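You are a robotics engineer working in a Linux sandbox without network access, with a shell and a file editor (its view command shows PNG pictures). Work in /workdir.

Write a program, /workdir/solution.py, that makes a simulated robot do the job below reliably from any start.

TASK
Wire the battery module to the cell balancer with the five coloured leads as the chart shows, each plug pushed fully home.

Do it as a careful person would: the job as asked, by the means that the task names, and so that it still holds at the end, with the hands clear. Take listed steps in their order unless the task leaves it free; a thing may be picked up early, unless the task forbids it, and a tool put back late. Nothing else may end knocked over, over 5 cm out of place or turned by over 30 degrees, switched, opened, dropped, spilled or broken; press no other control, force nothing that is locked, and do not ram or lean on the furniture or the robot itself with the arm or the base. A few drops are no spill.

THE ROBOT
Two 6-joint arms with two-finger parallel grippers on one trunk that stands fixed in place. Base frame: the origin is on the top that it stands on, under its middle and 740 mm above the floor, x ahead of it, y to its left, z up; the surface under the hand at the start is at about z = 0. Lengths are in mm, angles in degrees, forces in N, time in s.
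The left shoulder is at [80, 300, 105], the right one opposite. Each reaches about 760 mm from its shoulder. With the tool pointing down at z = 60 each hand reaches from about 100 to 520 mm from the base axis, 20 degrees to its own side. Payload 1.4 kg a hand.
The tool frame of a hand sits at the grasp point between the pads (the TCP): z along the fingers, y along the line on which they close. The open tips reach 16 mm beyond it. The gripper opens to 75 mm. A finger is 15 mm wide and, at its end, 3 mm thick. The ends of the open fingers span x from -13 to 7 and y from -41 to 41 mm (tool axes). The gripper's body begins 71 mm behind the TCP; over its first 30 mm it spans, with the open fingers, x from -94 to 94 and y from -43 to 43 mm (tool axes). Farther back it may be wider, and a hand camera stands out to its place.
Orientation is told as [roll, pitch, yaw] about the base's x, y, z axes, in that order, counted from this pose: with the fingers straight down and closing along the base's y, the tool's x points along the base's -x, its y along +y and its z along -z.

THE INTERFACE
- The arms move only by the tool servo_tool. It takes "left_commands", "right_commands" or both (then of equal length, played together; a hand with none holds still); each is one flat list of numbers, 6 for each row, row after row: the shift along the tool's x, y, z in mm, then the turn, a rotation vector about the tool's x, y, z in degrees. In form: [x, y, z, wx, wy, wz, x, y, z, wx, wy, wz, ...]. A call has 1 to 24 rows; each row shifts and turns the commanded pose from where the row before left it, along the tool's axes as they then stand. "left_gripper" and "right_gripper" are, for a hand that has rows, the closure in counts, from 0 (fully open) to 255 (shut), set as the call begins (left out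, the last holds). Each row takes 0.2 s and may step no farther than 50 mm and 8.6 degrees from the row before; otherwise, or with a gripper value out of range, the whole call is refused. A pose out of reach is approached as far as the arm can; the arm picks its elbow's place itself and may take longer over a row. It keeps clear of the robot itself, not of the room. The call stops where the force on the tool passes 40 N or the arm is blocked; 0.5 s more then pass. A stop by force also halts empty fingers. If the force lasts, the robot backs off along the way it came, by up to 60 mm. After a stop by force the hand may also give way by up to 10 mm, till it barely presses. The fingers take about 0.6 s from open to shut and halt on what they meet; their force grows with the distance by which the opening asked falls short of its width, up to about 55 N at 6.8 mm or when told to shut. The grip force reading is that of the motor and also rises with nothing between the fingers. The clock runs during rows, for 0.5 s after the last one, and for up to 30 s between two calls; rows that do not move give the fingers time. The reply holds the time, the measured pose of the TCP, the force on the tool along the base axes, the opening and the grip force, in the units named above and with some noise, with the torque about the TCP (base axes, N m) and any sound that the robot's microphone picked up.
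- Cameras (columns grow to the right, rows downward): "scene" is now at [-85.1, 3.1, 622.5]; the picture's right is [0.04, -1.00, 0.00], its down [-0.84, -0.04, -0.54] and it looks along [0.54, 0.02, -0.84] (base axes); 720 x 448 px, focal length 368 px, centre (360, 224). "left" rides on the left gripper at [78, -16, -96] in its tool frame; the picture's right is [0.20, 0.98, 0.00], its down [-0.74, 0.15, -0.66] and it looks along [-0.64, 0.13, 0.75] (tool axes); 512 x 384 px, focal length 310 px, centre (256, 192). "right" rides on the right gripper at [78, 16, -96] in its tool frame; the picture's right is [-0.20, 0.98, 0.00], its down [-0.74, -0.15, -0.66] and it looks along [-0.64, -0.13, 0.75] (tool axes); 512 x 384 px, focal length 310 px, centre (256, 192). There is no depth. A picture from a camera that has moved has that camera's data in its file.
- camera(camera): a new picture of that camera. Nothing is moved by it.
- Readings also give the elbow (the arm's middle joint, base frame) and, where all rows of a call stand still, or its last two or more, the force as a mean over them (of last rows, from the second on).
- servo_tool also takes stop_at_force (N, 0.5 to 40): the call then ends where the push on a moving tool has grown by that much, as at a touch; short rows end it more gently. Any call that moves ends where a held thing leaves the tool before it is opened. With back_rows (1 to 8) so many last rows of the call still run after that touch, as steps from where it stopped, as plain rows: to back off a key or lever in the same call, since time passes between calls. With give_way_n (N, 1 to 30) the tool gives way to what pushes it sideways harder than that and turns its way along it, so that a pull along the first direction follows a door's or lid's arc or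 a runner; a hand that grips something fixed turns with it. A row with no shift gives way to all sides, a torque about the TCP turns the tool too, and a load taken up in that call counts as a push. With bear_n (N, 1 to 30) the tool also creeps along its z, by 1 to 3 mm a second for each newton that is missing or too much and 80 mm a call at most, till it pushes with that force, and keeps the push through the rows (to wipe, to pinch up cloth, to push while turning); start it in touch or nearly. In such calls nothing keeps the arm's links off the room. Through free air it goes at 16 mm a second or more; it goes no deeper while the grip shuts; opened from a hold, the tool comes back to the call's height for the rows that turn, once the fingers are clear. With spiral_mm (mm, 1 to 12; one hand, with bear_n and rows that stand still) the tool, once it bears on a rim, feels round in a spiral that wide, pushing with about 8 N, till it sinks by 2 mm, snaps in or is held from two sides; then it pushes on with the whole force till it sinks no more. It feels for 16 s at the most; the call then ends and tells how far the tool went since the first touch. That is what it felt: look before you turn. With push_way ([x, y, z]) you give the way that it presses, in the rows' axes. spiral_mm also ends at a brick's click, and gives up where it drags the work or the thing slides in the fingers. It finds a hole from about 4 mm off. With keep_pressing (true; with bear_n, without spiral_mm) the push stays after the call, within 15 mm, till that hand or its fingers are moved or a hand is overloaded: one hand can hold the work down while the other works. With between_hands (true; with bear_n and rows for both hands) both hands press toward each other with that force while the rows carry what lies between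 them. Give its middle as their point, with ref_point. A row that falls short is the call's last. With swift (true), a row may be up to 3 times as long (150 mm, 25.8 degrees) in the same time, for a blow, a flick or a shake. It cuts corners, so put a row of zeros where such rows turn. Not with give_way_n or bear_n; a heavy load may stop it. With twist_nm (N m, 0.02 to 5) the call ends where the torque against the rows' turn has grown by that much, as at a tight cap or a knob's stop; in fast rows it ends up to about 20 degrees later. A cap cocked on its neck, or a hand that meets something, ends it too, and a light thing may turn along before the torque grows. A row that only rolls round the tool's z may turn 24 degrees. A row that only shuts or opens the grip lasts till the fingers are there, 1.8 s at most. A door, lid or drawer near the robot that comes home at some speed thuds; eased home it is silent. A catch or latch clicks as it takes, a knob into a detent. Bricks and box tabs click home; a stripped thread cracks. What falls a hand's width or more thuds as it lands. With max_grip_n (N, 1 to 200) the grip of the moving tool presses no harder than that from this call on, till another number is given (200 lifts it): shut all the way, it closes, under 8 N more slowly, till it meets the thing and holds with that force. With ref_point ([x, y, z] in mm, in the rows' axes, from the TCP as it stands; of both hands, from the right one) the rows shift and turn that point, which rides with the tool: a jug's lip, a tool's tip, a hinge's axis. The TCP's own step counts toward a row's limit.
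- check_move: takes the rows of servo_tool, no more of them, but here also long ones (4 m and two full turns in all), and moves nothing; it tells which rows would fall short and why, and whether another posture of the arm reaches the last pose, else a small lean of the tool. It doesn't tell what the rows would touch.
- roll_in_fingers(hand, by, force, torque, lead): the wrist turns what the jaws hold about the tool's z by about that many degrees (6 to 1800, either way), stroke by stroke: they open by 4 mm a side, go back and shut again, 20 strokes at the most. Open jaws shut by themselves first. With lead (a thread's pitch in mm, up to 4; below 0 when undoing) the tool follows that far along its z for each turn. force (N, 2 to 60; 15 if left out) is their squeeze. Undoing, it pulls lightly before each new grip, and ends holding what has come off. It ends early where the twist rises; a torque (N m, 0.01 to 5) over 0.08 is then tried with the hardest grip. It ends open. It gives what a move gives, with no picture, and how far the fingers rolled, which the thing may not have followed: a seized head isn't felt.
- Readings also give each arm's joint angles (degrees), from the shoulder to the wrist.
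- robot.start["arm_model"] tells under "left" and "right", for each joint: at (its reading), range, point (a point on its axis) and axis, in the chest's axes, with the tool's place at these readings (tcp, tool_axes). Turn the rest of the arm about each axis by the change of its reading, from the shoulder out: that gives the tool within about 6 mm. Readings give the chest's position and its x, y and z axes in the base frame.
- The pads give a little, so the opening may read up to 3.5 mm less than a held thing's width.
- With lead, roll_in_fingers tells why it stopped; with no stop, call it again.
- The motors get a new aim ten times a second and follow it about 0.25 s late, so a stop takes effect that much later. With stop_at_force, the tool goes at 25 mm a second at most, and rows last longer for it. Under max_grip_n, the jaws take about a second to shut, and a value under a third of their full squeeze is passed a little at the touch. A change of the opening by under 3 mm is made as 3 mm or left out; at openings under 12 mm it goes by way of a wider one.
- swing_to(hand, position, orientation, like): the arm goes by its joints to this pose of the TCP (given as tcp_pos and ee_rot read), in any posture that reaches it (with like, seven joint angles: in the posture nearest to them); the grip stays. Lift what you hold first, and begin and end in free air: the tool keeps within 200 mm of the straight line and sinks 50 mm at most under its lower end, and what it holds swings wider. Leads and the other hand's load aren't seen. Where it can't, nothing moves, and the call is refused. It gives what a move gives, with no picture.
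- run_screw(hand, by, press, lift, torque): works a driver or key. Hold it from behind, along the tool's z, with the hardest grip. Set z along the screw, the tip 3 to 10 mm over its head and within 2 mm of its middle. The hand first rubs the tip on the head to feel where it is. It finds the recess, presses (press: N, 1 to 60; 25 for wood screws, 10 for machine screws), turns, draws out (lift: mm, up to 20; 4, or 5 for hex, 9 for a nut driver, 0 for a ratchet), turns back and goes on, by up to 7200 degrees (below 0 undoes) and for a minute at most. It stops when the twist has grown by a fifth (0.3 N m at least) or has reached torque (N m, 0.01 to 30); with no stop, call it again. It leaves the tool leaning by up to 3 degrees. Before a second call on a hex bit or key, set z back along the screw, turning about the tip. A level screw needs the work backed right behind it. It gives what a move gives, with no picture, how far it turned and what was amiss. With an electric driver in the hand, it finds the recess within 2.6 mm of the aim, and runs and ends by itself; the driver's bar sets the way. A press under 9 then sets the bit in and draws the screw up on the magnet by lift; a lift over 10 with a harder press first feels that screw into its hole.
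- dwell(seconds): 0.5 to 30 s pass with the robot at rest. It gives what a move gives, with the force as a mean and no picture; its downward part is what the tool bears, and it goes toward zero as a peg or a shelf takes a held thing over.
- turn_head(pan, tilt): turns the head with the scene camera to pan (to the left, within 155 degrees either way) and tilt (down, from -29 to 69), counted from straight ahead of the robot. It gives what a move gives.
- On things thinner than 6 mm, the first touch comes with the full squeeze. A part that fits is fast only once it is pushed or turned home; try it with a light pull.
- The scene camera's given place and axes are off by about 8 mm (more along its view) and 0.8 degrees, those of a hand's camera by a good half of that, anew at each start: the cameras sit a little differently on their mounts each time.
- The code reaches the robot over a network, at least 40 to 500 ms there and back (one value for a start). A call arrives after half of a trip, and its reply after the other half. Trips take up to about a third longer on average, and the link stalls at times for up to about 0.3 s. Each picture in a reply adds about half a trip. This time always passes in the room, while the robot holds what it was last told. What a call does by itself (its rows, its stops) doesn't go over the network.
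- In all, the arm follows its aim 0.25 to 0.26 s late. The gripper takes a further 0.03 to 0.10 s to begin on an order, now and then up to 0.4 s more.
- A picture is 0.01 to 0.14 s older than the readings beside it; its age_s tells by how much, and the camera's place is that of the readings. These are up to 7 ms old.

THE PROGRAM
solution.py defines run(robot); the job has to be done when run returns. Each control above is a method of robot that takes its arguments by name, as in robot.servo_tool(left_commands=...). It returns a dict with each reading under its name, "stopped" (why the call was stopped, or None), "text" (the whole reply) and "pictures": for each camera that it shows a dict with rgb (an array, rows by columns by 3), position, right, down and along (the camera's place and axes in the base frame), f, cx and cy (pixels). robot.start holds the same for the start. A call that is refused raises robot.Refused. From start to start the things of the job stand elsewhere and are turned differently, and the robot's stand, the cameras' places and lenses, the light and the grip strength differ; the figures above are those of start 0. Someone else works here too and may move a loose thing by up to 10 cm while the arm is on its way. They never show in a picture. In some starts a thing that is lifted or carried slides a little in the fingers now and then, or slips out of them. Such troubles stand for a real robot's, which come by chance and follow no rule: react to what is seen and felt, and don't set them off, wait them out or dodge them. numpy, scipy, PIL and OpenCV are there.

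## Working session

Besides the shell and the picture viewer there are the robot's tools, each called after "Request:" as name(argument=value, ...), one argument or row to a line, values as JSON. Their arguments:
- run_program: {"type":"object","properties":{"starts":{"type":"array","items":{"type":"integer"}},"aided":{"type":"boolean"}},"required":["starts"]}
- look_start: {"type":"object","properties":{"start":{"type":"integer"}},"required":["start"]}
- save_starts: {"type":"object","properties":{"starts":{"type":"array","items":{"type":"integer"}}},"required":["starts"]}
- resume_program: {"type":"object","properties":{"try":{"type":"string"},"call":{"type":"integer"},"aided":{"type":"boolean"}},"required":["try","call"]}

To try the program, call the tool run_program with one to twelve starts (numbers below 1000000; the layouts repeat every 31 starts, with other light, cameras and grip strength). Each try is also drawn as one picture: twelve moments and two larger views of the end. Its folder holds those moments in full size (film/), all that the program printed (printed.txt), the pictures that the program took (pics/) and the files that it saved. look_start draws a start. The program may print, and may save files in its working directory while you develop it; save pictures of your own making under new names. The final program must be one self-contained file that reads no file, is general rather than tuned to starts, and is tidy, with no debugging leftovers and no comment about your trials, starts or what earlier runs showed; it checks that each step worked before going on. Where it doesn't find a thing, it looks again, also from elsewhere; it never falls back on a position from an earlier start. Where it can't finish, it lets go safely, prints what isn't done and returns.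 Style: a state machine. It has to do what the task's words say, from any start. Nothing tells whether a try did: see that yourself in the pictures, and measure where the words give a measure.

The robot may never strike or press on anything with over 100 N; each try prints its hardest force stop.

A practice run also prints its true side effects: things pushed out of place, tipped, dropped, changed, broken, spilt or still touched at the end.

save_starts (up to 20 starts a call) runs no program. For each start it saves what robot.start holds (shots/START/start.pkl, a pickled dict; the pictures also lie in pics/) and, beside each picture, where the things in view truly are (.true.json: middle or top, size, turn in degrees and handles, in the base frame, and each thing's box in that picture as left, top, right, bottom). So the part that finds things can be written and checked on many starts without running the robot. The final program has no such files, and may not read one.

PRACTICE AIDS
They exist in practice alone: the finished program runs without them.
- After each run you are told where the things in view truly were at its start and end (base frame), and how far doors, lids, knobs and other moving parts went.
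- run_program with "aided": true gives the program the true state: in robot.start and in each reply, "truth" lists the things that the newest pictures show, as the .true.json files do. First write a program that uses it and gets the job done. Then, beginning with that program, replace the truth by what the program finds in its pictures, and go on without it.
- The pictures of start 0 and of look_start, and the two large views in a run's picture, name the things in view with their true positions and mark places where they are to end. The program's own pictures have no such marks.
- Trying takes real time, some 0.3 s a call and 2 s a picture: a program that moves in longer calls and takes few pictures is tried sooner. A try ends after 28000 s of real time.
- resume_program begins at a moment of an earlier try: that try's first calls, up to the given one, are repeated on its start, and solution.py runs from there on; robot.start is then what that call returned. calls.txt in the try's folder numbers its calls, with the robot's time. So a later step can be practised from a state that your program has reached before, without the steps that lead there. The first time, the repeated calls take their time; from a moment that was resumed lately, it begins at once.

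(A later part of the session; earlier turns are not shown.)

```bash
cd /workdir && ls -la src dev && wc -l src/*.py && cat dev/ed.py && cat dev/build.sh
```

```text
dev:
total 236
drwxr-xr-x 2 agent agent 4096 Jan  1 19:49 .
drwxr-xr-x 9 agent agent 4096 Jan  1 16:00 ..
-rw-r--r-- 1 agent agent 1843 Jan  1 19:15 arch.py
-rw-r--r-- 1 agent agent  813 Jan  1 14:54 ba.py
-rw-r--r-- 1 agent agent 1502 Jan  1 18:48 back.py
-rwxr-xr-x 1 agent agent  206 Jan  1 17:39 build.sh
-rw-r--r-- 1 agent agent 1887 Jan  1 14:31 calib1.py
-rw-r--r-- 1 agent agent 1380 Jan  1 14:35 calib2.py
-rw-r--r-- 1 agent agent 1366 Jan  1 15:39 col.py
-rw-r--r-- 1 agent agent  995 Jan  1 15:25 d3.py
-rw-r--r-- 1 agent agent 1806 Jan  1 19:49 dims.py
-rw-r--r-- 1 agent agent 1274 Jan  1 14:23 e1.py
-rw-r--r-- 1 agent agent 1220 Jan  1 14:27 e2.py
-rw-r--r-- 1 agent agent 1477 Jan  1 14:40 e3.py
-rw-r--r-- 1 agent agent 3474 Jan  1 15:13 e4.py
-rw-r--r-- 1 agent agent 1142 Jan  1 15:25 e5.py
-rw-r--r-- 1 agent agent 1012 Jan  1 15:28 e6.py
-rw-r--r-- 1 agent agent 1836 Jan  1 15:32 e7.py
-rw-r--r-- 1 agent agent 1007 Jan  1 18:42 e8.py
-rw-r--r-- 1 agent agent  334 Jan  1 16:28 ed.py
-rw-r--r-- 1 agent agent 3779 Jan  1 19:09 evalfit.py
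-rw-r--r-- 1 agent agent 1711 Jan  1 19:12 evalheld.py
-rw-r--r-- 1 agent agent 1259 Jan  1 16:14 fake.py
-rw-r--r-- 1 agent agent 3441 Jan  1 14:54 fing.py
-rw-r--r-- 1 agent agent 1336 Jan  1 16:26 fing2.py
-rw-r--r-- 1 agent agent  784 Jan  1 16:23 force.py
-rw-r--r-- 1 agent agent 6939 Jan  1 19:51 hook.py
-rw-r--r-- 1 agent agent 1204 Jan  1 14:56 hull.py
-rw-r--r-- 1 agent agent 2103 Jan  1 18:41 joint.py
-rw-r--r-- 1 agent agent 1510 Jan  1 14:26 kin.py
-rw-r--r-- 1 agent agent 1380 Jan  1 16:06 layouts.py
-rw-r--r-- 1 agent agent 3954 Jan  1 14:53 lib0.py
-rw-r--r-- 1 agent agent 1401 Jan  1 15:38 noise.py
-rw-r--r-- 1 agent agent 1991 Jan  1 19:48 order.py
-rw-r--r-- 1 agent agent 1004 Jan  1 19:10 pic.py
-rw-r--r-- 1 agent agent  474 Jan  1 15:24 pics.py
-rw-r--r-- 1 agent agent 2503 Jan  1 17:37 plan.py
-rw-r--r-- 1 agent agent  726 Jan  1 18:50 plot.py
-rw-r--r-- 1 agent agent  945 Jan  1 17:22 probe.py
-rw-r--r-- 1 agent agent  639 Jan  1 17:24 probe_an.py
-rw-r--r-- 1 agent agent 1127 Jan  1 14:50 prof.py
-rw-r--r-- 1 agent agent  743 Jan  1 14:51 prof2.py
-rw-r--r-- 1 agent agent   94 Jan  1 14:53 quiet.py
-rw-r--r-- 1 agent agent 1250 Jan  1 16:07 reach.py
-rw-r--r-- 1 agent agent 1086 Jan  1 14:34 rect.py
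-rw-r--r-- 1 agent agent 2192 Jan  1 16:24 replay.py
-rw-r--r-- 1 agent agent 1939 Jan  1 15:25 res17.py
-rw-r--r-- 1 agent agent  176 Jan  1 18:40 seg.sh
-rw-r--r-- 1 agent agent 1856 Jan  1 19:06 snap.py
-rw-r--r-- 1 agent agent 1309 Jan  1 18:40 stats.py
-rw-r--r-- 1 agent agent 1340 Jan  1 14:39 stiff.py
-rw-r--r-- 1 agent agent  203 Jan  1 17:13 sum.sh
-rw-r--r-- 1 agent agent  375 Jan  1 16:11 t_chart.py
-rw-r--r-- 1 agent agent 1065 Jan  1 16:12 t_chart2.py
-rw-r--r-- 1 agent agent 1223 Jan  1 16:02 t_layer.py
-rw-r--r-- 1 agent agent 1833 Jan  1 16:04 t_plug.py
-rw-r--r-- 1 agent agent 2215 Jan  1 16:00 t_scene.py
-rw-r--r-- 1 agent agent 3598 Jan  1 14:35 track.py

src:
total 92
drwxr-xr-x 2 agent agent  4096 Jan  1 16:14 .
drwxr-xr-x 9 agent agent  4096 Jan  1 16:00 ..
-rw-r--r-- 1 agent agent  8477 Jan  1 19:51 a_geometry.py
-rw-r--r-- 1 agent agent 21751 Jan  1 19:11 b_sight.py
-rw-r--r-- 1 agent agent  7154 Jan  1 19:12 c_world.py
-rw-r--r-- 1 agent agent  9855 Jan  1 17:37 d_motion.py
-rw-r--r-- 1 agent agent 28243 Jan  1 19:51 e_job.py
  214 src/a_geometry.py
  393 src/b_sight.py
  149 src/c_world.py
  203 src/d_motion.py
  573 src/e_job.py
 1532 total
def sub(p,*pairs):
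    s=open(p).read()
    for a,b in pairs:
        assert a in s,(p,a); s=s.replace(a,b)
    open(p,'w').write(s)
def between(p,a,b,new):
    s=open(p).read(); i=s.index(a); j=s.index(b,i); open(p,'w').write(s[:i]+new+s[j:])
A,B,C,D,J=('src/'+n+'.py' for n in ('a_geometry','b_sight','c_world','d_motion','e_job'))
#!/bin/sh
cd /workdir; cat src/*.py > prog.py
if [ "$1" = final ]; then cp prog.py solution.py; else cat prog.py dev/hook.py > solution.py; echo "def LIMIT(j): j.MOST_SETBACKS = ${1:-8}" >> solution.py; fi
```

```bash
cd /workdir && cat src/a_*.py && cat src/b_*.py
```

```text
"""Wire a battery module to a cell balancer with five banana leads, as the chart shows.

The program has four layers:
  geometry  shapes of the things, of the hands and of the arms,
  sight     one Gaussian belief about cameras, arms and things, fitted to edges in the pictures,
  motion    paths, fine moves and pushes for arms whose joints are soft and have friction,
  job       a state machine that takes the plugs one by one and pushes each home.

Lengths are in mm, angles in radians, forces in N. A pose is a 4 x 4 matrix. The frame of a plug
lies in the front of its barrel with x along the pin, that of a socket in its mouth with x inward,
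that of a box under the middle of its front face with x inward.
"""
import functools
import itertools
import math
from collections import namedtuple

import cv2
import numpy as np
from numpy import radians
from numpy.linalg import inv, norm
from scipy.spatial.transform import Rotation

# ---------------------------------------------------------------- geometry

X, Y, Z = np.eye(3)
HANDS = ("left", "right")
COLOURS = ("black", "red", "white", "yellow", "blue")
ROWS = range(len(COLOURS))

Box = namedtuple("Box", "width depth face_top top light_face socket_names")
BOXES = {
    "module": Box(198.5, 135, 97.4, 114, True, ("B-", "B1", "B2", "B3", "B+")),
    "balancer": Box(204, 150, 122, 122, False, ("COM", "1", "2", "3", "4")),
}
FOOT, SOCKET_HEIGHT, SOCKET_PITCH, DISC_RADIUS, HOLE_RADIUS = 0.8, 39.4, 34, 9.4, 1.8
PIN, BARREL, BOOT, PLUG_RADIUS, LEAD_SPAN = 18, 28, 9, 6, 270

FINGER_TIP = np.array([7.3, 0, 13.5])
FINGER_SLANT = -0.082
FINGER_STATIONS = np.array([0, 4, 10, 18, 26, 34, 42, 50, 58, 85])
FINGER_THICKNESS = np.array([2.2, 2.7, 3.4, 4.3, 5.0, 6.9, 9.7, 12.3, 14.9, 40])
FINGER_BREADTH = np.array([14.1, 18.2, 24.4, 30.9, 37.1, 43.3, 49.6, 55.9, 62.2, 85])
CAMERA_MIDDLE, CAMERA_HALF = np.array([93, 16, -108]), 12
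GRIP_PLACE = -16
POSTS, POST_RADII = np.array([(10, 0), (60, 300), (60, -300)]), np.array([36, 66, 66])
ARM_PLATE, HEAD_PLATE = Box(234, 114, 22, 22, False, ()), Box(110, 110, 40, 40, False, ())
PLATES = ((ARM_PLATE, (3, 300)), (ARM_PLATE, (3, -300)), (HEAD_PLATE, (-45, 0)))


def turn(vector):
    return cv2.Rodrigues(np.asarray(vector, float))[0]


def turn_of(matrix):
    return cv2.Rodrigues(np.ascontiguousarray(matrix))[0].ravel()


def pose(position=(0, 0, 0), rotation=np.eye(3)):
    result = np.eye(4)
    result[:3, :3], result[:3, 3] = rotation, position
    return result


def nudge(six):
    return pose(six[:3], turn(six[3:]))


def upright(x, y, heading, z=0):
    return pose((x, y, z), turn(heading * Z))


def heading_of(frame):
    return np.arctan2(frame[1, 0], frame[0, 0])


def apply(frame, points):
    return np.asarray(points) @ frame[:3, :3].T + frame[:3, 3]


def shifted(frame, vector):
    return pose(frame[:3, 3] + vector, frame[:3, :3])


def distance(a, b):
    return norm(a[:3, 3] - b[:3, 3])


def rolled(angle):
    return pose(rotation=turn(angle * X))


def grid(*axes):
    return np.stack(np.meshgrid(*axes, indexing="ij"), -1).reshape(-1, len(axes)).astype(float)


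def tool_attitude(pitch):
    """Fingers down and closing along y, then swung forward by the pitch."""
    return turn(-pitch * Y) @ np.diag([-1.0, 1, -1])


def socket_in_box(row):
    return pose((0, (2 - row) * SOCKET_PITCH, SOCKET_HEIGHT))


def box_bounds(box):
    return np.array([0, -box.width / 2, 0]), np.array([box.depth, box.width / 2, box.top])


def box_gap(box, frame, points):
    """Distance of each point from a box, negative inside it."""
    low, high = box_bounds(box)
    local = apply(inv(frame), points)
    beyond = np.maximum(low - local, local - high)
    return norm(np.maximum(beyond, 0), axis=-1) + np.minimum(beyond.max(-1), 0)


def hidden_by_box(box, frame, eye, points, margin=0):
    low, high = box_bounds(box)
    start = apply(inv(frame), eye)
    ray = apply(inv(frame), points) - start + 1e-9
    a, b = (low - margin - start) / ray, (high + margin - start) / ray
    enter, leave = np.minimum(a, b).max(-1), np.maximum(a, b).min(-1)
    return (enter < leave) & (enter < 1) & (leave > 0)


def on_finger(points):
    """From a finger's own axes, which start at its tip, to the tool frame."""
    return np.asarray(points, float) @ turn(FINGER_SLANT * Y).T + FINGER_TIP


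def finger_points(width, side, breadth=FINGER_BREADTH, thickness=FINGER_THICKNESS):
    """Points on one finger in the tool frame, by station from the tip on."""
    return on_finger([[(-share * b, side * (width / 2 + t * (1 - 0.5 * share) * outer), -a)
                       for share in np.linspace(0, 1, 6) for outer in (0, 1)]
                      for a, t, b in zip(FINGER_STATIONS, thickness, breadth)])


def body_points():
    return grid(np.linspace(-94, 20, 9), np.linspace(-43, 43, 7), (-68, -101))


def plug_points(front=PIN):
    return grid((front, -BARREL - BOOT), (-PLUG_RADIUS, PLUG_RADIUS), (-PLUG_RADIUS, PLUG_RADIUS))


def grip_on_plug(pitch, lean=0.0, width=2 * PLUG_RADIUS):
    """The tool in the frame of a lying plug: the fingertips beside the barrel and down on the table."""
    attitude, up = turn(lean * X) @ tool_attitude(pitch), turn(lean * X) @ Z
    tips = np.vstack([finger_points(width, side)[0] for side in (-1, 1)]) @ attitude.T
    return pose((GRIP_PLACE - tips[:, 0].mean()) * X - (PLUG_RADIUS + tips[:, 2].min()) / up[2] * up, attitude)


@functools.cache
def hand_points(hand, width):
    """Points on the outside of a hand, in its tool frame."""
    hull = (FINGER_BREADTH[0] + 1.27 * np.minimum(FINGER_STATIONS, 70), FINGER_THICKNESS[0] + 0.22 * FINGER_STATIONS)
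    fingers = [finger_points(width, side, *hull).reshape(-1, 3) for side in (-1, 1)]
    camera = CAMERA_MIDDLE * (1, -1 if hand == "left" else 1, 1) + CAMERA_HALF * grid(*[(-1, 1)] * 3)
    wrist = grid((-40, 0, 40), (-40, 0, 40), (-125, -150, -200))
    return np.vstack([*fingers, body_points(), camera, wrist])


class Chain:
    """Kinematics of one six-joint arm."""
    JOINTS = [0, 1, 3, 4, 5, 6]
    TURN_WEIGHT = np.array([1, 1, 1, 200, 200, 200.0])

    def __init__(self, start, hand):
        model, chest = start["arm_model"][hand], np.array(start["chest position"])
        self.rest = radians(model["at"])[self.JOINTS]
        self.limits = radians(model["range"])[self.JOINTS]
        self.points = np.array(model["point"])[self.JOINTS] + chest
        axes = np.array(model["axis"], float)[self.JOINTS]
        self.axes = axes / norm(axes, axis=1, keepdims=True)
        self.tool = pose(model["tcp"] + chest, Rotation.from_matrix(np.transpose(model["tool_axes"])).as_matrix())

    def links(self, q):
        """The tool's pose, and a point and the axis of each joint."""
        rotation, shift = np.eye(3), np.zeros(3)
        points, axes = np.empty((6, 3)), np.empty((6, 3))
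        for i in range(6):
            points[i], axes[i] = rotation @ self.points[i] + shift, rotation @ self.axes[i]
            rotation = rotation @ turn(self.axes[i] * (q[i] - self.rest[i]))
            shift = points[i] - rotation @ self.points[i]
        return pose(shift, rotation) @ self.tool, points, axes

    def forward(self, q):
        return self.links(q)[0]

    def jacobian(self, q, point=(0, 0, 0)):
        tool, points, axes = self.links(q)
        return np.vstack([np.cross(axes, apply(tool, point) - points).T, axes.T])

    def solve(self, target, seed=None, margin=0.0, offset=0.0):
        """Joint angles which, with the offset added, give a pose of the tool; None if it is out of reach."""
        if seed is None:
            wrist = apply(target, (0, 0, -180)) - self.points[0]
            bearing = np.arctan2(wrist[1], wrist[0])
            twist = np.arctan2(target[0, 1], target[1, 1]) + bearing
            seed = [-bearing, 0.3, 1.9, 0.7, np.pi / 2, np.angle(np.exp(1j * twist))]
        low, high = self.limits[:, 0] + margin, self.limits[:, 1] - margin
        q = np.clip(seed, low, high)
        for _ in range(25):
            tool = self.forward(q + offset)
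            error = np.r_[target[:3, 3] - tool[:3, 3], turn_of(target[:3, :3] @ tool[:3, :3].T)] * self.TURN_WEIGHT
            if norm(error) < 0.03:
                return q
            jacobian = self.jacobian(q + offset) * self.TURN_WEIGHT[:, None]
            step = np.linalg.solve(jacobian.T @ jacobian + 25 * np.eye(6), jacobian.T @ error)
            q = np.clip(q + step * min(1, 0.5 / np.abs(step).max()), low, high)
        return None


# ---------------------------------------------------------------- sight

GAMMA, BLUR_GAMMA = 2.2, 1.5
CHART_BEHIND = 265
TABLE_COLOUR = np.array([0.555, 1.0, 0.8], np.float32)
# Hue and strength of the leads in the plane (red, blue) from which the table's colour is taken out.
LEAD_TINTS = {"red": (0.02, 2.2), "yellow": (-0.44, 3.0), "white": (0.49, 3.0), "blue": (1.57, 1.5)}

# Points of an outline, the way along it and out of it, and the colour channel and its outward slope there.
Outline = namedtuple("Outline", "points along outward channel slope")
Sighting = namedtuple("Sighting", "merit frame")


def ramp(values, zero, one):
    return np.clip((values - zero) / (one - zero), 0, 1)


def sample(image, pixels):
    flat = pixels.reshape(-1, 2).astype(np.float32)
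    rows = np.resize(flat, (len(flat) // 1024 + 1, 1024, 2))
    values = cv2.remap(image, rows, None, cv2.INTER_LINEAR).reshape(-1, *image.shape[2:])
    return values[:len(flat)].reshape(pixels.shape[:-1] + image.shape[2:])


def outline_part(points, along, outward, channel, slope):
    count = len(points)
    return Outline(np.asarray(points, float), np.broadcast_to(along, (count, 3)), np.broadcast_to(outward, (count, 3)),
                   np.full(count, channel), np.full(count, slope))


def joined(parts):
    return Outline(*map(np.concatenate, zip(*parts)))


def ring(centre, radius, count, channel, slope):
    angles = (np.arange(count) + 0.5) * 2 * np.pi / count
    outward = np.outer(np.cos(angles), Y) + np.outer(np.sin(angles), Z)
    return outline_part(centre + radius * outward, np.cross(X, outward), outward, channel, slope)


def selected(outline, mask):
    return Outline(*(field[mask] for field in outline))


def face_outline(box, free_rows):
    shade = 1 if box.light_face else -1
    across, up = np.linspace(-0.47, 0.47, 30) * box.width, np.linspace(0.08, 0.92, 10) * box.face_top
    parts = [outline_part(grid(0, across, FOOT), Y, -Z, "green", 1),
             outline_part(grid(0, across[::2], box.face_top), Y, Z, "light", 1)]
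    parts += [outline_part(grid(0, side * box.width / 2, up), Z, side * Y, "light", -shade) for side in (-1, 1)]
    parts += [ring(socket_in_box(row)[:3, 3], DISC_RADIUS, 20, "light", shade) for row in ROWS]
    parts += [ring(socket_in_box(row)[:3, 3], HOLE_RADIUS, 8, "light", 1) for row in free_rows]
    return joined(parts)


def finger_outline(width):
    """The silhouette of the wide open fingers as the hand's camera sees it."""
    back = np.arange(1.5, 57, 1.5)
    thickness = np.interp(back, FINGER_STATIONS, FINGER_THICKNESS)
    breadth = np.interp(back, FINGER_STATIONS, FINGER_BREADTH)
    parts = []
    for side in (-1, 1):
        inner = np.c_[0 * back, np.full(len(back), side * width / 2), -back]
        for points, outward in ((inner + np.outer(thickness, side * Y), side * Y), ((inner - np.outer(breadth, X))[back < 45], -X),
                                (grid(0, side * (width / 2 + np.array([0.7, 1.1, 1.5])), 0), Z)):
            points = on_finger(points)
            parts.append(outline_part(points, np.gradient(points, axis=0), outward, "light", 1))
    return joined(parts)


def plug_outline(colour, eye):
    """The silhouette of a barrel and its boot as seen from a point in the plug's frame."""
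    bearing = np.arctan2(eye[2], eye[1])
    spread = np.arccos(min(1, PLUG_RADIUS / norm(eye[1:])))
    parts = []
    for x in (0, -BARREL):
        rim = ring(x * X, PLUG_RADIUS, 36, colour, -1)
        near_side = rim.outward @ eye > PLUG_RADIUS
        end_seen = eye[0] > 0 if x == 0 else eye[0] < -BARREL
        toward_cable = np.abs(rim.outward @ (0, np.cos(bearing), np.sin(bearing))) > 0.88
        way = np.tile(X if x == 0 else -X, (36, 1))
        oblique = norm(eye[1:]) > 0.5 * abs(eye[0])
        parts.append(selected(rim._replace(outward=way if oblique else rim.outward),
                              (near_side != end_seen) & ~(toward_cable & ((x < 0) or oblique))))
    for angle in (bearing - spread, bearing + spread):
        outward = np.array([0, np.cos(angle), np.sin(angle)])
        parts.append(outline_part(grid(np.linspace(2 - BARREL, -2, 10), 0, 0) + PLUG_RADIUS * outward, X, outward, colour, -1))
    return joined(parts)


class Belief:
    """Named blocks of numbers with one joint Gaussian spread."""

    def __init__(self):
        self.slots, self.mean, self.cov = {}, np.zeros(0), np.zeros((0, 0))

    def __getitem__(self, name):
        return self.mean[self.slots[name]]

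    def reset(self, name, sigma, mean=0):
        if name not in self.slots:
            self.slots[name] = len(self.mean) + np.arange(len(sigma))
            self.mean, self.cov = np.pad(self.mean, (0, len(sigma))), np.pad(self.cov, (0, len(sigma)))
        slot = self.slots[name]
        self.mean[slot], self.cov[slot], self.cov[:, slot] = mean, 0, 0
        self.loosen(name, sigma)

    def loosen(self, name, sigma):
        self.cov[self.slots[name], self.slots[name]] += np.square(sigma)


class View:
    """One picture, its colour channels, and where its camera stood according to the belief."""

    def __init__(self, picture, blocks, camera, tool=None):
        self.blocks, self.camera, self.tool = blocks, camera, tool
        self.focal, self.centre = picture["f"], np.array([picture["cx"], picture["cy"]]) - 0.5
        rgb = cv2.GaussianBlur(picture["rgb"].astype(np.float32), (0, 0), 0.7)
        table = rgb[(rgb[..., 1] > 1.3 * rgb[..., 0]) & (rgb[..., 1] > 1.05 * rgb[..., 2]) & (rgb[..., 1] > 70)]
        rgb *= TABLE_COLOUR / (np.median(table, 0) if len(table) > 3000 else 135 * TABLE_COLOUR)
        self.blend, self.linear = rgb ** BLUR_GAMMA, rgb ** GAMMA
        r, g, b = np.moveaxis(rgb, -1, 0)
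        total = r + g + b + 0.3
        light, green = np.log(total / 3 + 0.08), 4 * (g - 0.7 * r - 0.3 * b) / total
        self.channels = {
            "light": light, "green": green,
            "red": 2 * (r - np.maximum(g, b)) / total,
            "yellow": 2.5 * (np.minimum(r, g) - b) / total,
            "blue": 3 * (b - np.maximum(r, g)) / total,
            "white": np.log(rgb.min(-1) + 0.2),
            "black": -0.5 * light - green,
        }
        self.free = np.zeros(r.shape, np.uint8)
        self.free[3:-3, 3:-3] = 1

    def likeness(self, name):
        """How much each pixel looks like a surface of that colour, from 0 to 1."""
        channel, zero, one = {"green": ("green", 0.2, 0.4), "white": ("white", -0.1, 0.25),
                              "blue": ("blue", 0, 0.4), "black": ("light", -0.2, -0.5)}[name]
< truncated lines 354-358 >
...ximum(local[..., 2:], 1) * self.focal + self.centre, -99)

    def cover(self, points, frame=np.eye(4), margin=3):
        """Mark the convex hull of some points as hiding what lies behind it."""
        local = apply(inv(self.camera()) @ frame, points)
        pixels = self.project(np.asarray(points)[local[:, 2] > 10], frame)
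        if len(pixels) > 2:
            hull = cv2.convexHull(np.round(pixels).astype(np.int32))
            cv2.fillConvexPoly(self.free, hull, 0)
            cv2.polylines(self.free, [hull], True, 0, max(1, 2 * margin))

    def shows(self, points, frame=np.eye(4)):
        return sample(self.free, self.project(points, frame)) > 0

    def trace(self, outline, frame):
        """Where an outline falls in the picture, and its outward normals there."""
        pixels = self.project(outline.points, frame)
        along = self.project(outline.points + 0.3 * outline.along, frame) - pixels
        normals = along[:, ::-1] * (1, -1) / (norm(along, axis=1, keepdims=True) + 1e-9)
        outward = self.project(outline.points + 0.3 * outline.outward, frame) - pixels
        return pixels, normals * np.sign((outward * normals).sum(1, keepdims=True))

    def edges(self, outline, pixels, normals, reach):
        """The offset of the best edge along each normal, and whether there is one.

        A colour channel picks the edge. Plain contrast then places it, since the channels favour one side of a blurred edge.
        """
        steps = np.arange(-reach - 2.5, reach + 2.51, 0.5)
        probes = pixels[:, None] + normals[:, None] * steps[:, None]
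        values, colours = np.zeros(probes.shape[:2]), sample(self.blend, probes)
        for name in set(outline.channel):
            values[outline.channel == name] = sample(self.channels[name], probes[outline.channel == name])
        slopes, steps = (values[:, 2:] - values[:, :-2]) * outline.slope[:, None], steps[1:-1]
        contrast, each = norm(colours[:, 2:] - colours[:, :-2], axis=-1), np.arange(len(pixels))
        chosen = np.argmax((slopes * np.exp(-0.5 * (steps / reach) ** 2))[:, 4:-4], 1) + 4
        peak = np.argmax(contrast * (np.abs(np.arange(len(steps)) - chosen[:, None]) <= 3) * (slopes > 0), 1).clip(1, len(steps) - 2)
        a, b, c = (contrast[each, peak + k] for k in (-1, 0, 1))
        fine = np.clip(0.25 * (a - c) / np.minimum(a - 2 * b + c, -1e-6), -0.25, 0.25)
        return steps[peak] + fine, (b >= a) & (b >= c) & (slopes[each, chosen] > 0.03)

    def edge_directions(self, names):
        fields = []
        for name in names:
            smooth = cv2.GaussianBlur(self.channels[name], (0, 0), 1.3)
            slope = np.dstack([cv2.Sobel(smooth, -1, 1, 0), cv2.Sobel(smooth, -1, 0, 1)]) / 8
            fields.append(slope / np.sqrt((slope ** 2).sum(-1, keepdims=True) + 0.02 ** 2))
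        return np.array(fields)


class Fit:
    """Corrects the belief so that an outline, carried by a believed frame, lies on the edges of a picture."""

    def __init__(self, belief, view, outline, frame, blocks):
        self.belief, self.view, self.outline, self.frame = belief, view, outline, frame
        self.slots = np.concatenate([belief.slots[name] for name in view.blocks + blocks])
        self.prior, self.cov = belief.mean.copy(), belief.cov[np.ix_(self.slots, self.slots)]
        self.hits, self.gain = 0.0, None

    def linearised(self):
        pixels, normals = self.view.trace(self.outline, self.frame())
        columns = []
        for slot in self.slots:
            self.belief.mean[slot] += 1e-4
            columns.append((self.view.project(self.outline.points, self.frame()) - pixels) / 1e-4)
            self.belief.mean[slot] -= 1e-4
        return pixels, normals, np.stack(columns, -1)

    def step(self, jacobian, misses, weights):
        moved = (self.belief.mean - self.prior)[self.slots]
        weighted = jacobian.T * weights
        self.gain = inv(np.eye(len(self.slots)) + weighted @ jacobian @ self.cov)
        self.information = self.gain @ weighted @ jacobian
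        pull = self.gain @ weighted @ (misses + jacobian @ moved)
        self.belief.mean = self.prior + self.belief.cov[:, self.slots] @ pull

    def search(self):
        """Try shifts of the outline, in several shapes that the belief allows, and adopt the best."""
        pixels, normals, jacobian = self.linearised()
        values, vectors = np.linalg.eigh(self.cov)
        root = vectors * np.sqrt(np.maximum(values, 0))
        shift = jacobian.mean(0) @ root
        spread = norm(shift, axis=1)
        if spread.max() < 1.5:
            return
        modes, sizes, _ = np.linalg.svd(((jacobian - jacobian.mean(0)) @ root).reshape(-1, len(root)), full_matrices=False)
        levels = [np.linspace(-2, 2, min(7, 2 * int(size / len(pixels) ** 0.5 / 1.2) + 1) + 2)[1:-1] * 1.3 * size for size in sizes[:3]]
        du, dv = (np.arange(-int(s * 1.5 + 1), int(s * 1.5 + 2)) * 2 for s in np.minimum(spread, 22))
        penalty = 0.012 * ((du / spread[0]) ** 2 + (dv[:, None] / spread[1]) ** 2)
        names, channel = np.unique(self.outline.channel, return_inverse=True)
        fields = self.view.edge_directions(names)
        best, found = -np.inf, pixels
        for amounts in itertools.product(*levels):
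            shape = pixels + (modes[:, :3] @ amounts).reshape(-1, 2)
            u, v = np.round(shape).astype(int).T
            met = fields[channel[:, None, None], np.clip(v[:, None, None] + dv[:, None], 0, fields.shape[1] - 1),
                         np.clip(u[:, None, None] + du, 0, fields.shape[2] - 1)]
            score = np.einsum("nvuk,nk->vu", met, normals * self.outline.slope[:, None]) / len(shape) - penalty
            if score.max() > best:
                row, column = np.unravel_index(score.argmax(), score.shape)
                best, found = score.max(), shape + (du[column], dv[row])
        for _ in range(2):
            self.step(jacobian.reshape(-1, len(root)), (found - pixels).ravel(), np.full(pixels.size, 5 / len(pixels)))
            pixels, normals, jacobian = self.linearised()

    def run(self, least_hits):
        """Fit, and keep the result if at least that share of the outline has met an edge."""
        if len(self.outline.points) < 10:
            return False
        self.search()
        for reach in (4, 3, 2, 1.5, 1.5):
            pixels, normals, jacobian = self.linearised()
            misses, found = self.view.edges(self.outline, pixels, normals, reach)
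            weights = found / (1 + (3 * misses / reach) ** 2) * min(4, 150 / len(pixels))
            self.step(np.einsum("nk,nkj->nj", normals, jacobian), misses, weights)
        self.hits = np.mean(found & (np.abs(misses) < 0.8))
        if self.hits < least_hits:
            self.belief.mean = self.prior
            return False
        across = self.belief.cov[:, self.slots]
        cov = self.belief.cov - across @ self.information @ across.T
        self.belief.cov = (cov + cov.T) / 2
        return True


def search_box(view, box):
    """Roughly where a box stands, from the colours of its face, its top and the table before it."""
    across = np.linspace(-0.45, 0.45, 8) * box.width
    parts = [(grid(0, across, np.array([0.12, 0.85]) * box.face_top), "white" if box.light_face else "black", 1),
             (grid((15, 110), across, box.top), "blue" if box.light_face else "white", 1),
             (grid(0, (-0.58 * box.width, 0.58 * box.width), np.linspace(10, 90, 4)), "white" if box.light_face else "black", -0.4),
             (grid((15, 60, 110), (-0.58 * box.width, 0.58 * box.width), box.top), "blue" if box.light_face else "white", -0.4),
             (grid(-10, across, 0), "green", 1)]
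    maps = {name: cv2.blur(view.likeness(name), (3, 3)) for _, name, _ in parts}
    places = grid(np.arange(240, 660, 8), np.arange(-400, 400, 8), 0)
    best = (-np.inf, None)
    for heading in radians(np.arange(-66, 67, 6)):
        score = sum(weight * sample(maps[name], view.project(places[:, None] + points @ turn(heading * Z).T)).mean(1)
                    for points, name, weight in parts)
        if score.max() > best[0]:
            best = (score.max(), (*places[score.argmax(), :2], heading))
    return best[1] if best[0] > 1.5 else None


class TopView:
    """A part of the table as one picture shows it, drawn from straight above."""
    CELL = 2

    def __init__(self, view, boxes, low, high):
        self.view = view
        self.axes = [np.arange(a, b, self.CELL) for a, b in zip(low, high)]
        self.points = grid(*self.axes, PLUG_RADIUS).reshape(len(self.axes[0]), -1, 3)
        self.pixels = view.project(self.points)
        self.seen = view.shows(self.points)
        for name, frame in boxes.items():
            self.seen &= ~hidden_by_box(BOXES[name], frame, view.camera()[:3, 3], self.points, 2)
        self.table = sample(view.likeness("green"), self.pixels) * self.seen

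    def layer(self, colour):
        """The share of each cell that a lead of that colour covers."""
        r, g, b = (sample(np.ascontiguousarray(self.view.linear[..., k]), self.pixels) for k in range(3))
        tint = r - g * TABLE_COLOUR[0] ** GAMMA + 1j * (b - g * TABLE_COLOUR[2] ** GAMMA)
        if colour == "black":
            around = cv2.medianBlur(np.clip(np.where(self.seen, g, 1) * 128, 1, 255).astype(np.uint8), 19) / 128
            return ramp(g / around, 0.9, 0.3).astype(np.float32) * ramp(np.abs(tint), 0.5, 0.25) * self.seen
        hue, strength = LEAD_TINTS[colour]
        tolerance = 0.6 if colour == "blue" else 0.22
        return (ramp(np.abs(tint), 0.15, strength) * ramp(np.abs(np.angle(tint) - hue), 1.3 * tolerance, 0.7 * tolerance) * self.seen).astype(np.float32)

    def read(self, layer, points):
        return sample(layer, ((points[..., :2] - self.points[0, 0, :2]) / self.CELL)[..., ::-1])

    def clutter(self, points):
        return 1 - self.read(self.table, points).mean()

    def plugs(self, colour):
        """The plugs of one colour, best first: each a short thick bar with a cable at one end."""
        layer = self.layer(colour)
        offsets = grid(*[np.arange(-12, 13) * self.CELL] * 2).reshape(25, 25, 2)
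        headings, scores = radians(np.arange(0, 180, 7.5)), []
        for heading in headings:
            along, aside = np.moveaxis(np.abs(offsets @ turn(heading * Z)[:2, :2]), -1, 0)
            barrel = ramp(along, 15, 13) * ramp(aside, 6, 4)
            border = ramp(along, 23, 21) * ramp(aside, 15, 13) * np.where(along < 17, ramp(aside, 8, 10), ramp(aside, 4, 6))
            scores.append(cv2.filter2D(layer, -1, barrel / barrel.sum() - 1.3 * border / border.sum()))
        best, which = np.max(scores, 0), np.argmax(scores, 0)
        best *= cv2.blur(self.table, (17, 17)) > 0.3
        found = []
        while best.max() > 0.55 and len(found) < 4:
            cell = np.unravel_index(best.argmax(), best.shape)
            middle, heading = self.points[cell], headings[which[cell]]
            (ahead, _), (behind, way) = sorted((self.cable_behind(layer, middle, h), h) for h in (heading, heading - np.pi))
            merit = best[cell] + 0.5 * min(behind - ahead, 0.4) - 0.2
            if behind > 0.15 and merit > 0.5:
                found.append(Sighting(merit, upright(*middle[:2], way, PLUG_RADIUS) @ pose(BARREL / 2 * X)))
            along, aside = np.moveaxis(np.abs((self.points - middle) @ turn(heading * Z))[..., :2], -1, 0)
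            best[(along < 30) & (aside < 10)] = 0
        return sorted(found, key=lambda sighting: -sighting.merit)

    def trace(self, colour, plug, length=150, step=10):
        """Frames on the cable behind a plug, one for each step for as long as it can be followed."""
        layer, place, heading = self.layer(colour), apply(plug, -(BARREL + BOOT) * X), heading_of(plug)
        frames = []
        for _ in range(length // step):
            headings = heading + np.linspace(-0.5, 0.5, 11)
            ways = np.c_[np.cos(headings), np.sin(headings), 0 * headings]
            cover = self.read(layer, place - np.linspace(0.5, 2, 7)[:, None, None] * step * ways).mean(0)
            best = np.argmax(cover - 0.05 * np.abs(headings - heading))
            place, heading = place - step * ways[best], headings[best]
            if cover[best] < 0.08 and self.read(self.seen.astype(np.float32), place[None])[0] > 0.5:
                break
            frames.append(upright(*place[:2], heading, PLUG_RADIUS))
        return frames

    def cable_behind(self, layer, middle, heading):
        radii, angles = np.arange(18, 56, 3), heading + np.pi + np.linspace(-0.4, 0.4, 15)
        fan = middle[:2] + radii[:, None, None] * np.c_[np.cos(angles), np.sin(angles)]
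        hidden = 1 - self.read(self.seen.astype(np.float32), fan)
        return np.maximum(self.read(layer, fan), 0.25 * hidden).max(1).mean()


def read_chart(view, balancer):
    """The row of each colour on the chart behind the boxes, from the top; None if its bars can't be made out."""
    plane = grid(CHART_BEHIND, np.arange(-300, 500, 2), np.arange(400, 40, -1)).reshape(400, 360, 3)
    channels = {colour: view.channels[colour] for colour in ("yellow", "blue", "red")}
    channels["black"] = -0.5 * view.channels["light"] - 2 * np.maximum(np.max(list(channels.values()), 0), 0)

    def bars(channel, pixels):
        strength = sample(channel, pixels)
        above_ground = strength[:, 12:-12] - np.maximum(strength[:, :-24], strength[:, 24:])
        return cv2.erode(cv2.blur(above_ground, (3, 5)), np.ones((45, 1)))

    slanted = [view.project(plane + slope * (plane[..., 1:2] - 100) * Z, balancer) for slope in np.linspace(-0.2, 0.2, 9)]
    pixels = max(slanted, key=lambda pixels: sum(bars(channels[colour], pixels).max() for colour in ("yellow", "blue", "red")))
    column = bars(channels["yellow"], pixels).max(1).argmax()
    near = slice(max(column - 25, 0), column + 25)
    profiles = {colour: bars(channel, pixels)[near].max(0) for colour, channel in channels.items()}
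    top = min(profile.argmax() for profile in profiles.values())
    pitch = np.diff(sorted(profile.argmax() for profile in profiles.values())).min()
    places = {colour: (profile.argmax() - top) / max(pitch, 1) for colour, profile in profiles.items()}
    faint = min(map(max, profiles.values())) < 0.15 or profiles["black"].max() < 0.3
    uneven = pitch < 20 or any(abs(place - round(place)) > 0.4 or place > 4.5 for place in places.values())
    if faint or uneven or pixels[column, 0, 1] < 0:
        return None
    rows = {colour: round(place) for colour, place in places.items()}
    borders = np.median(np.abs(np.diff(sample(view.channels["light"], pixels)[near], axis=1)), 0)[12:]
    free = [row for row in range(max(rows.values()) - 4, 5) if row not in rows.values()]
    rows["white"] = max(free, key=lambda row: borders[np.abs(np.arange(len(borders)) - top - row * pitch) < 8].sum())
    return {colour: row - min(rows.values()) for colour, row in rows.items()}
```

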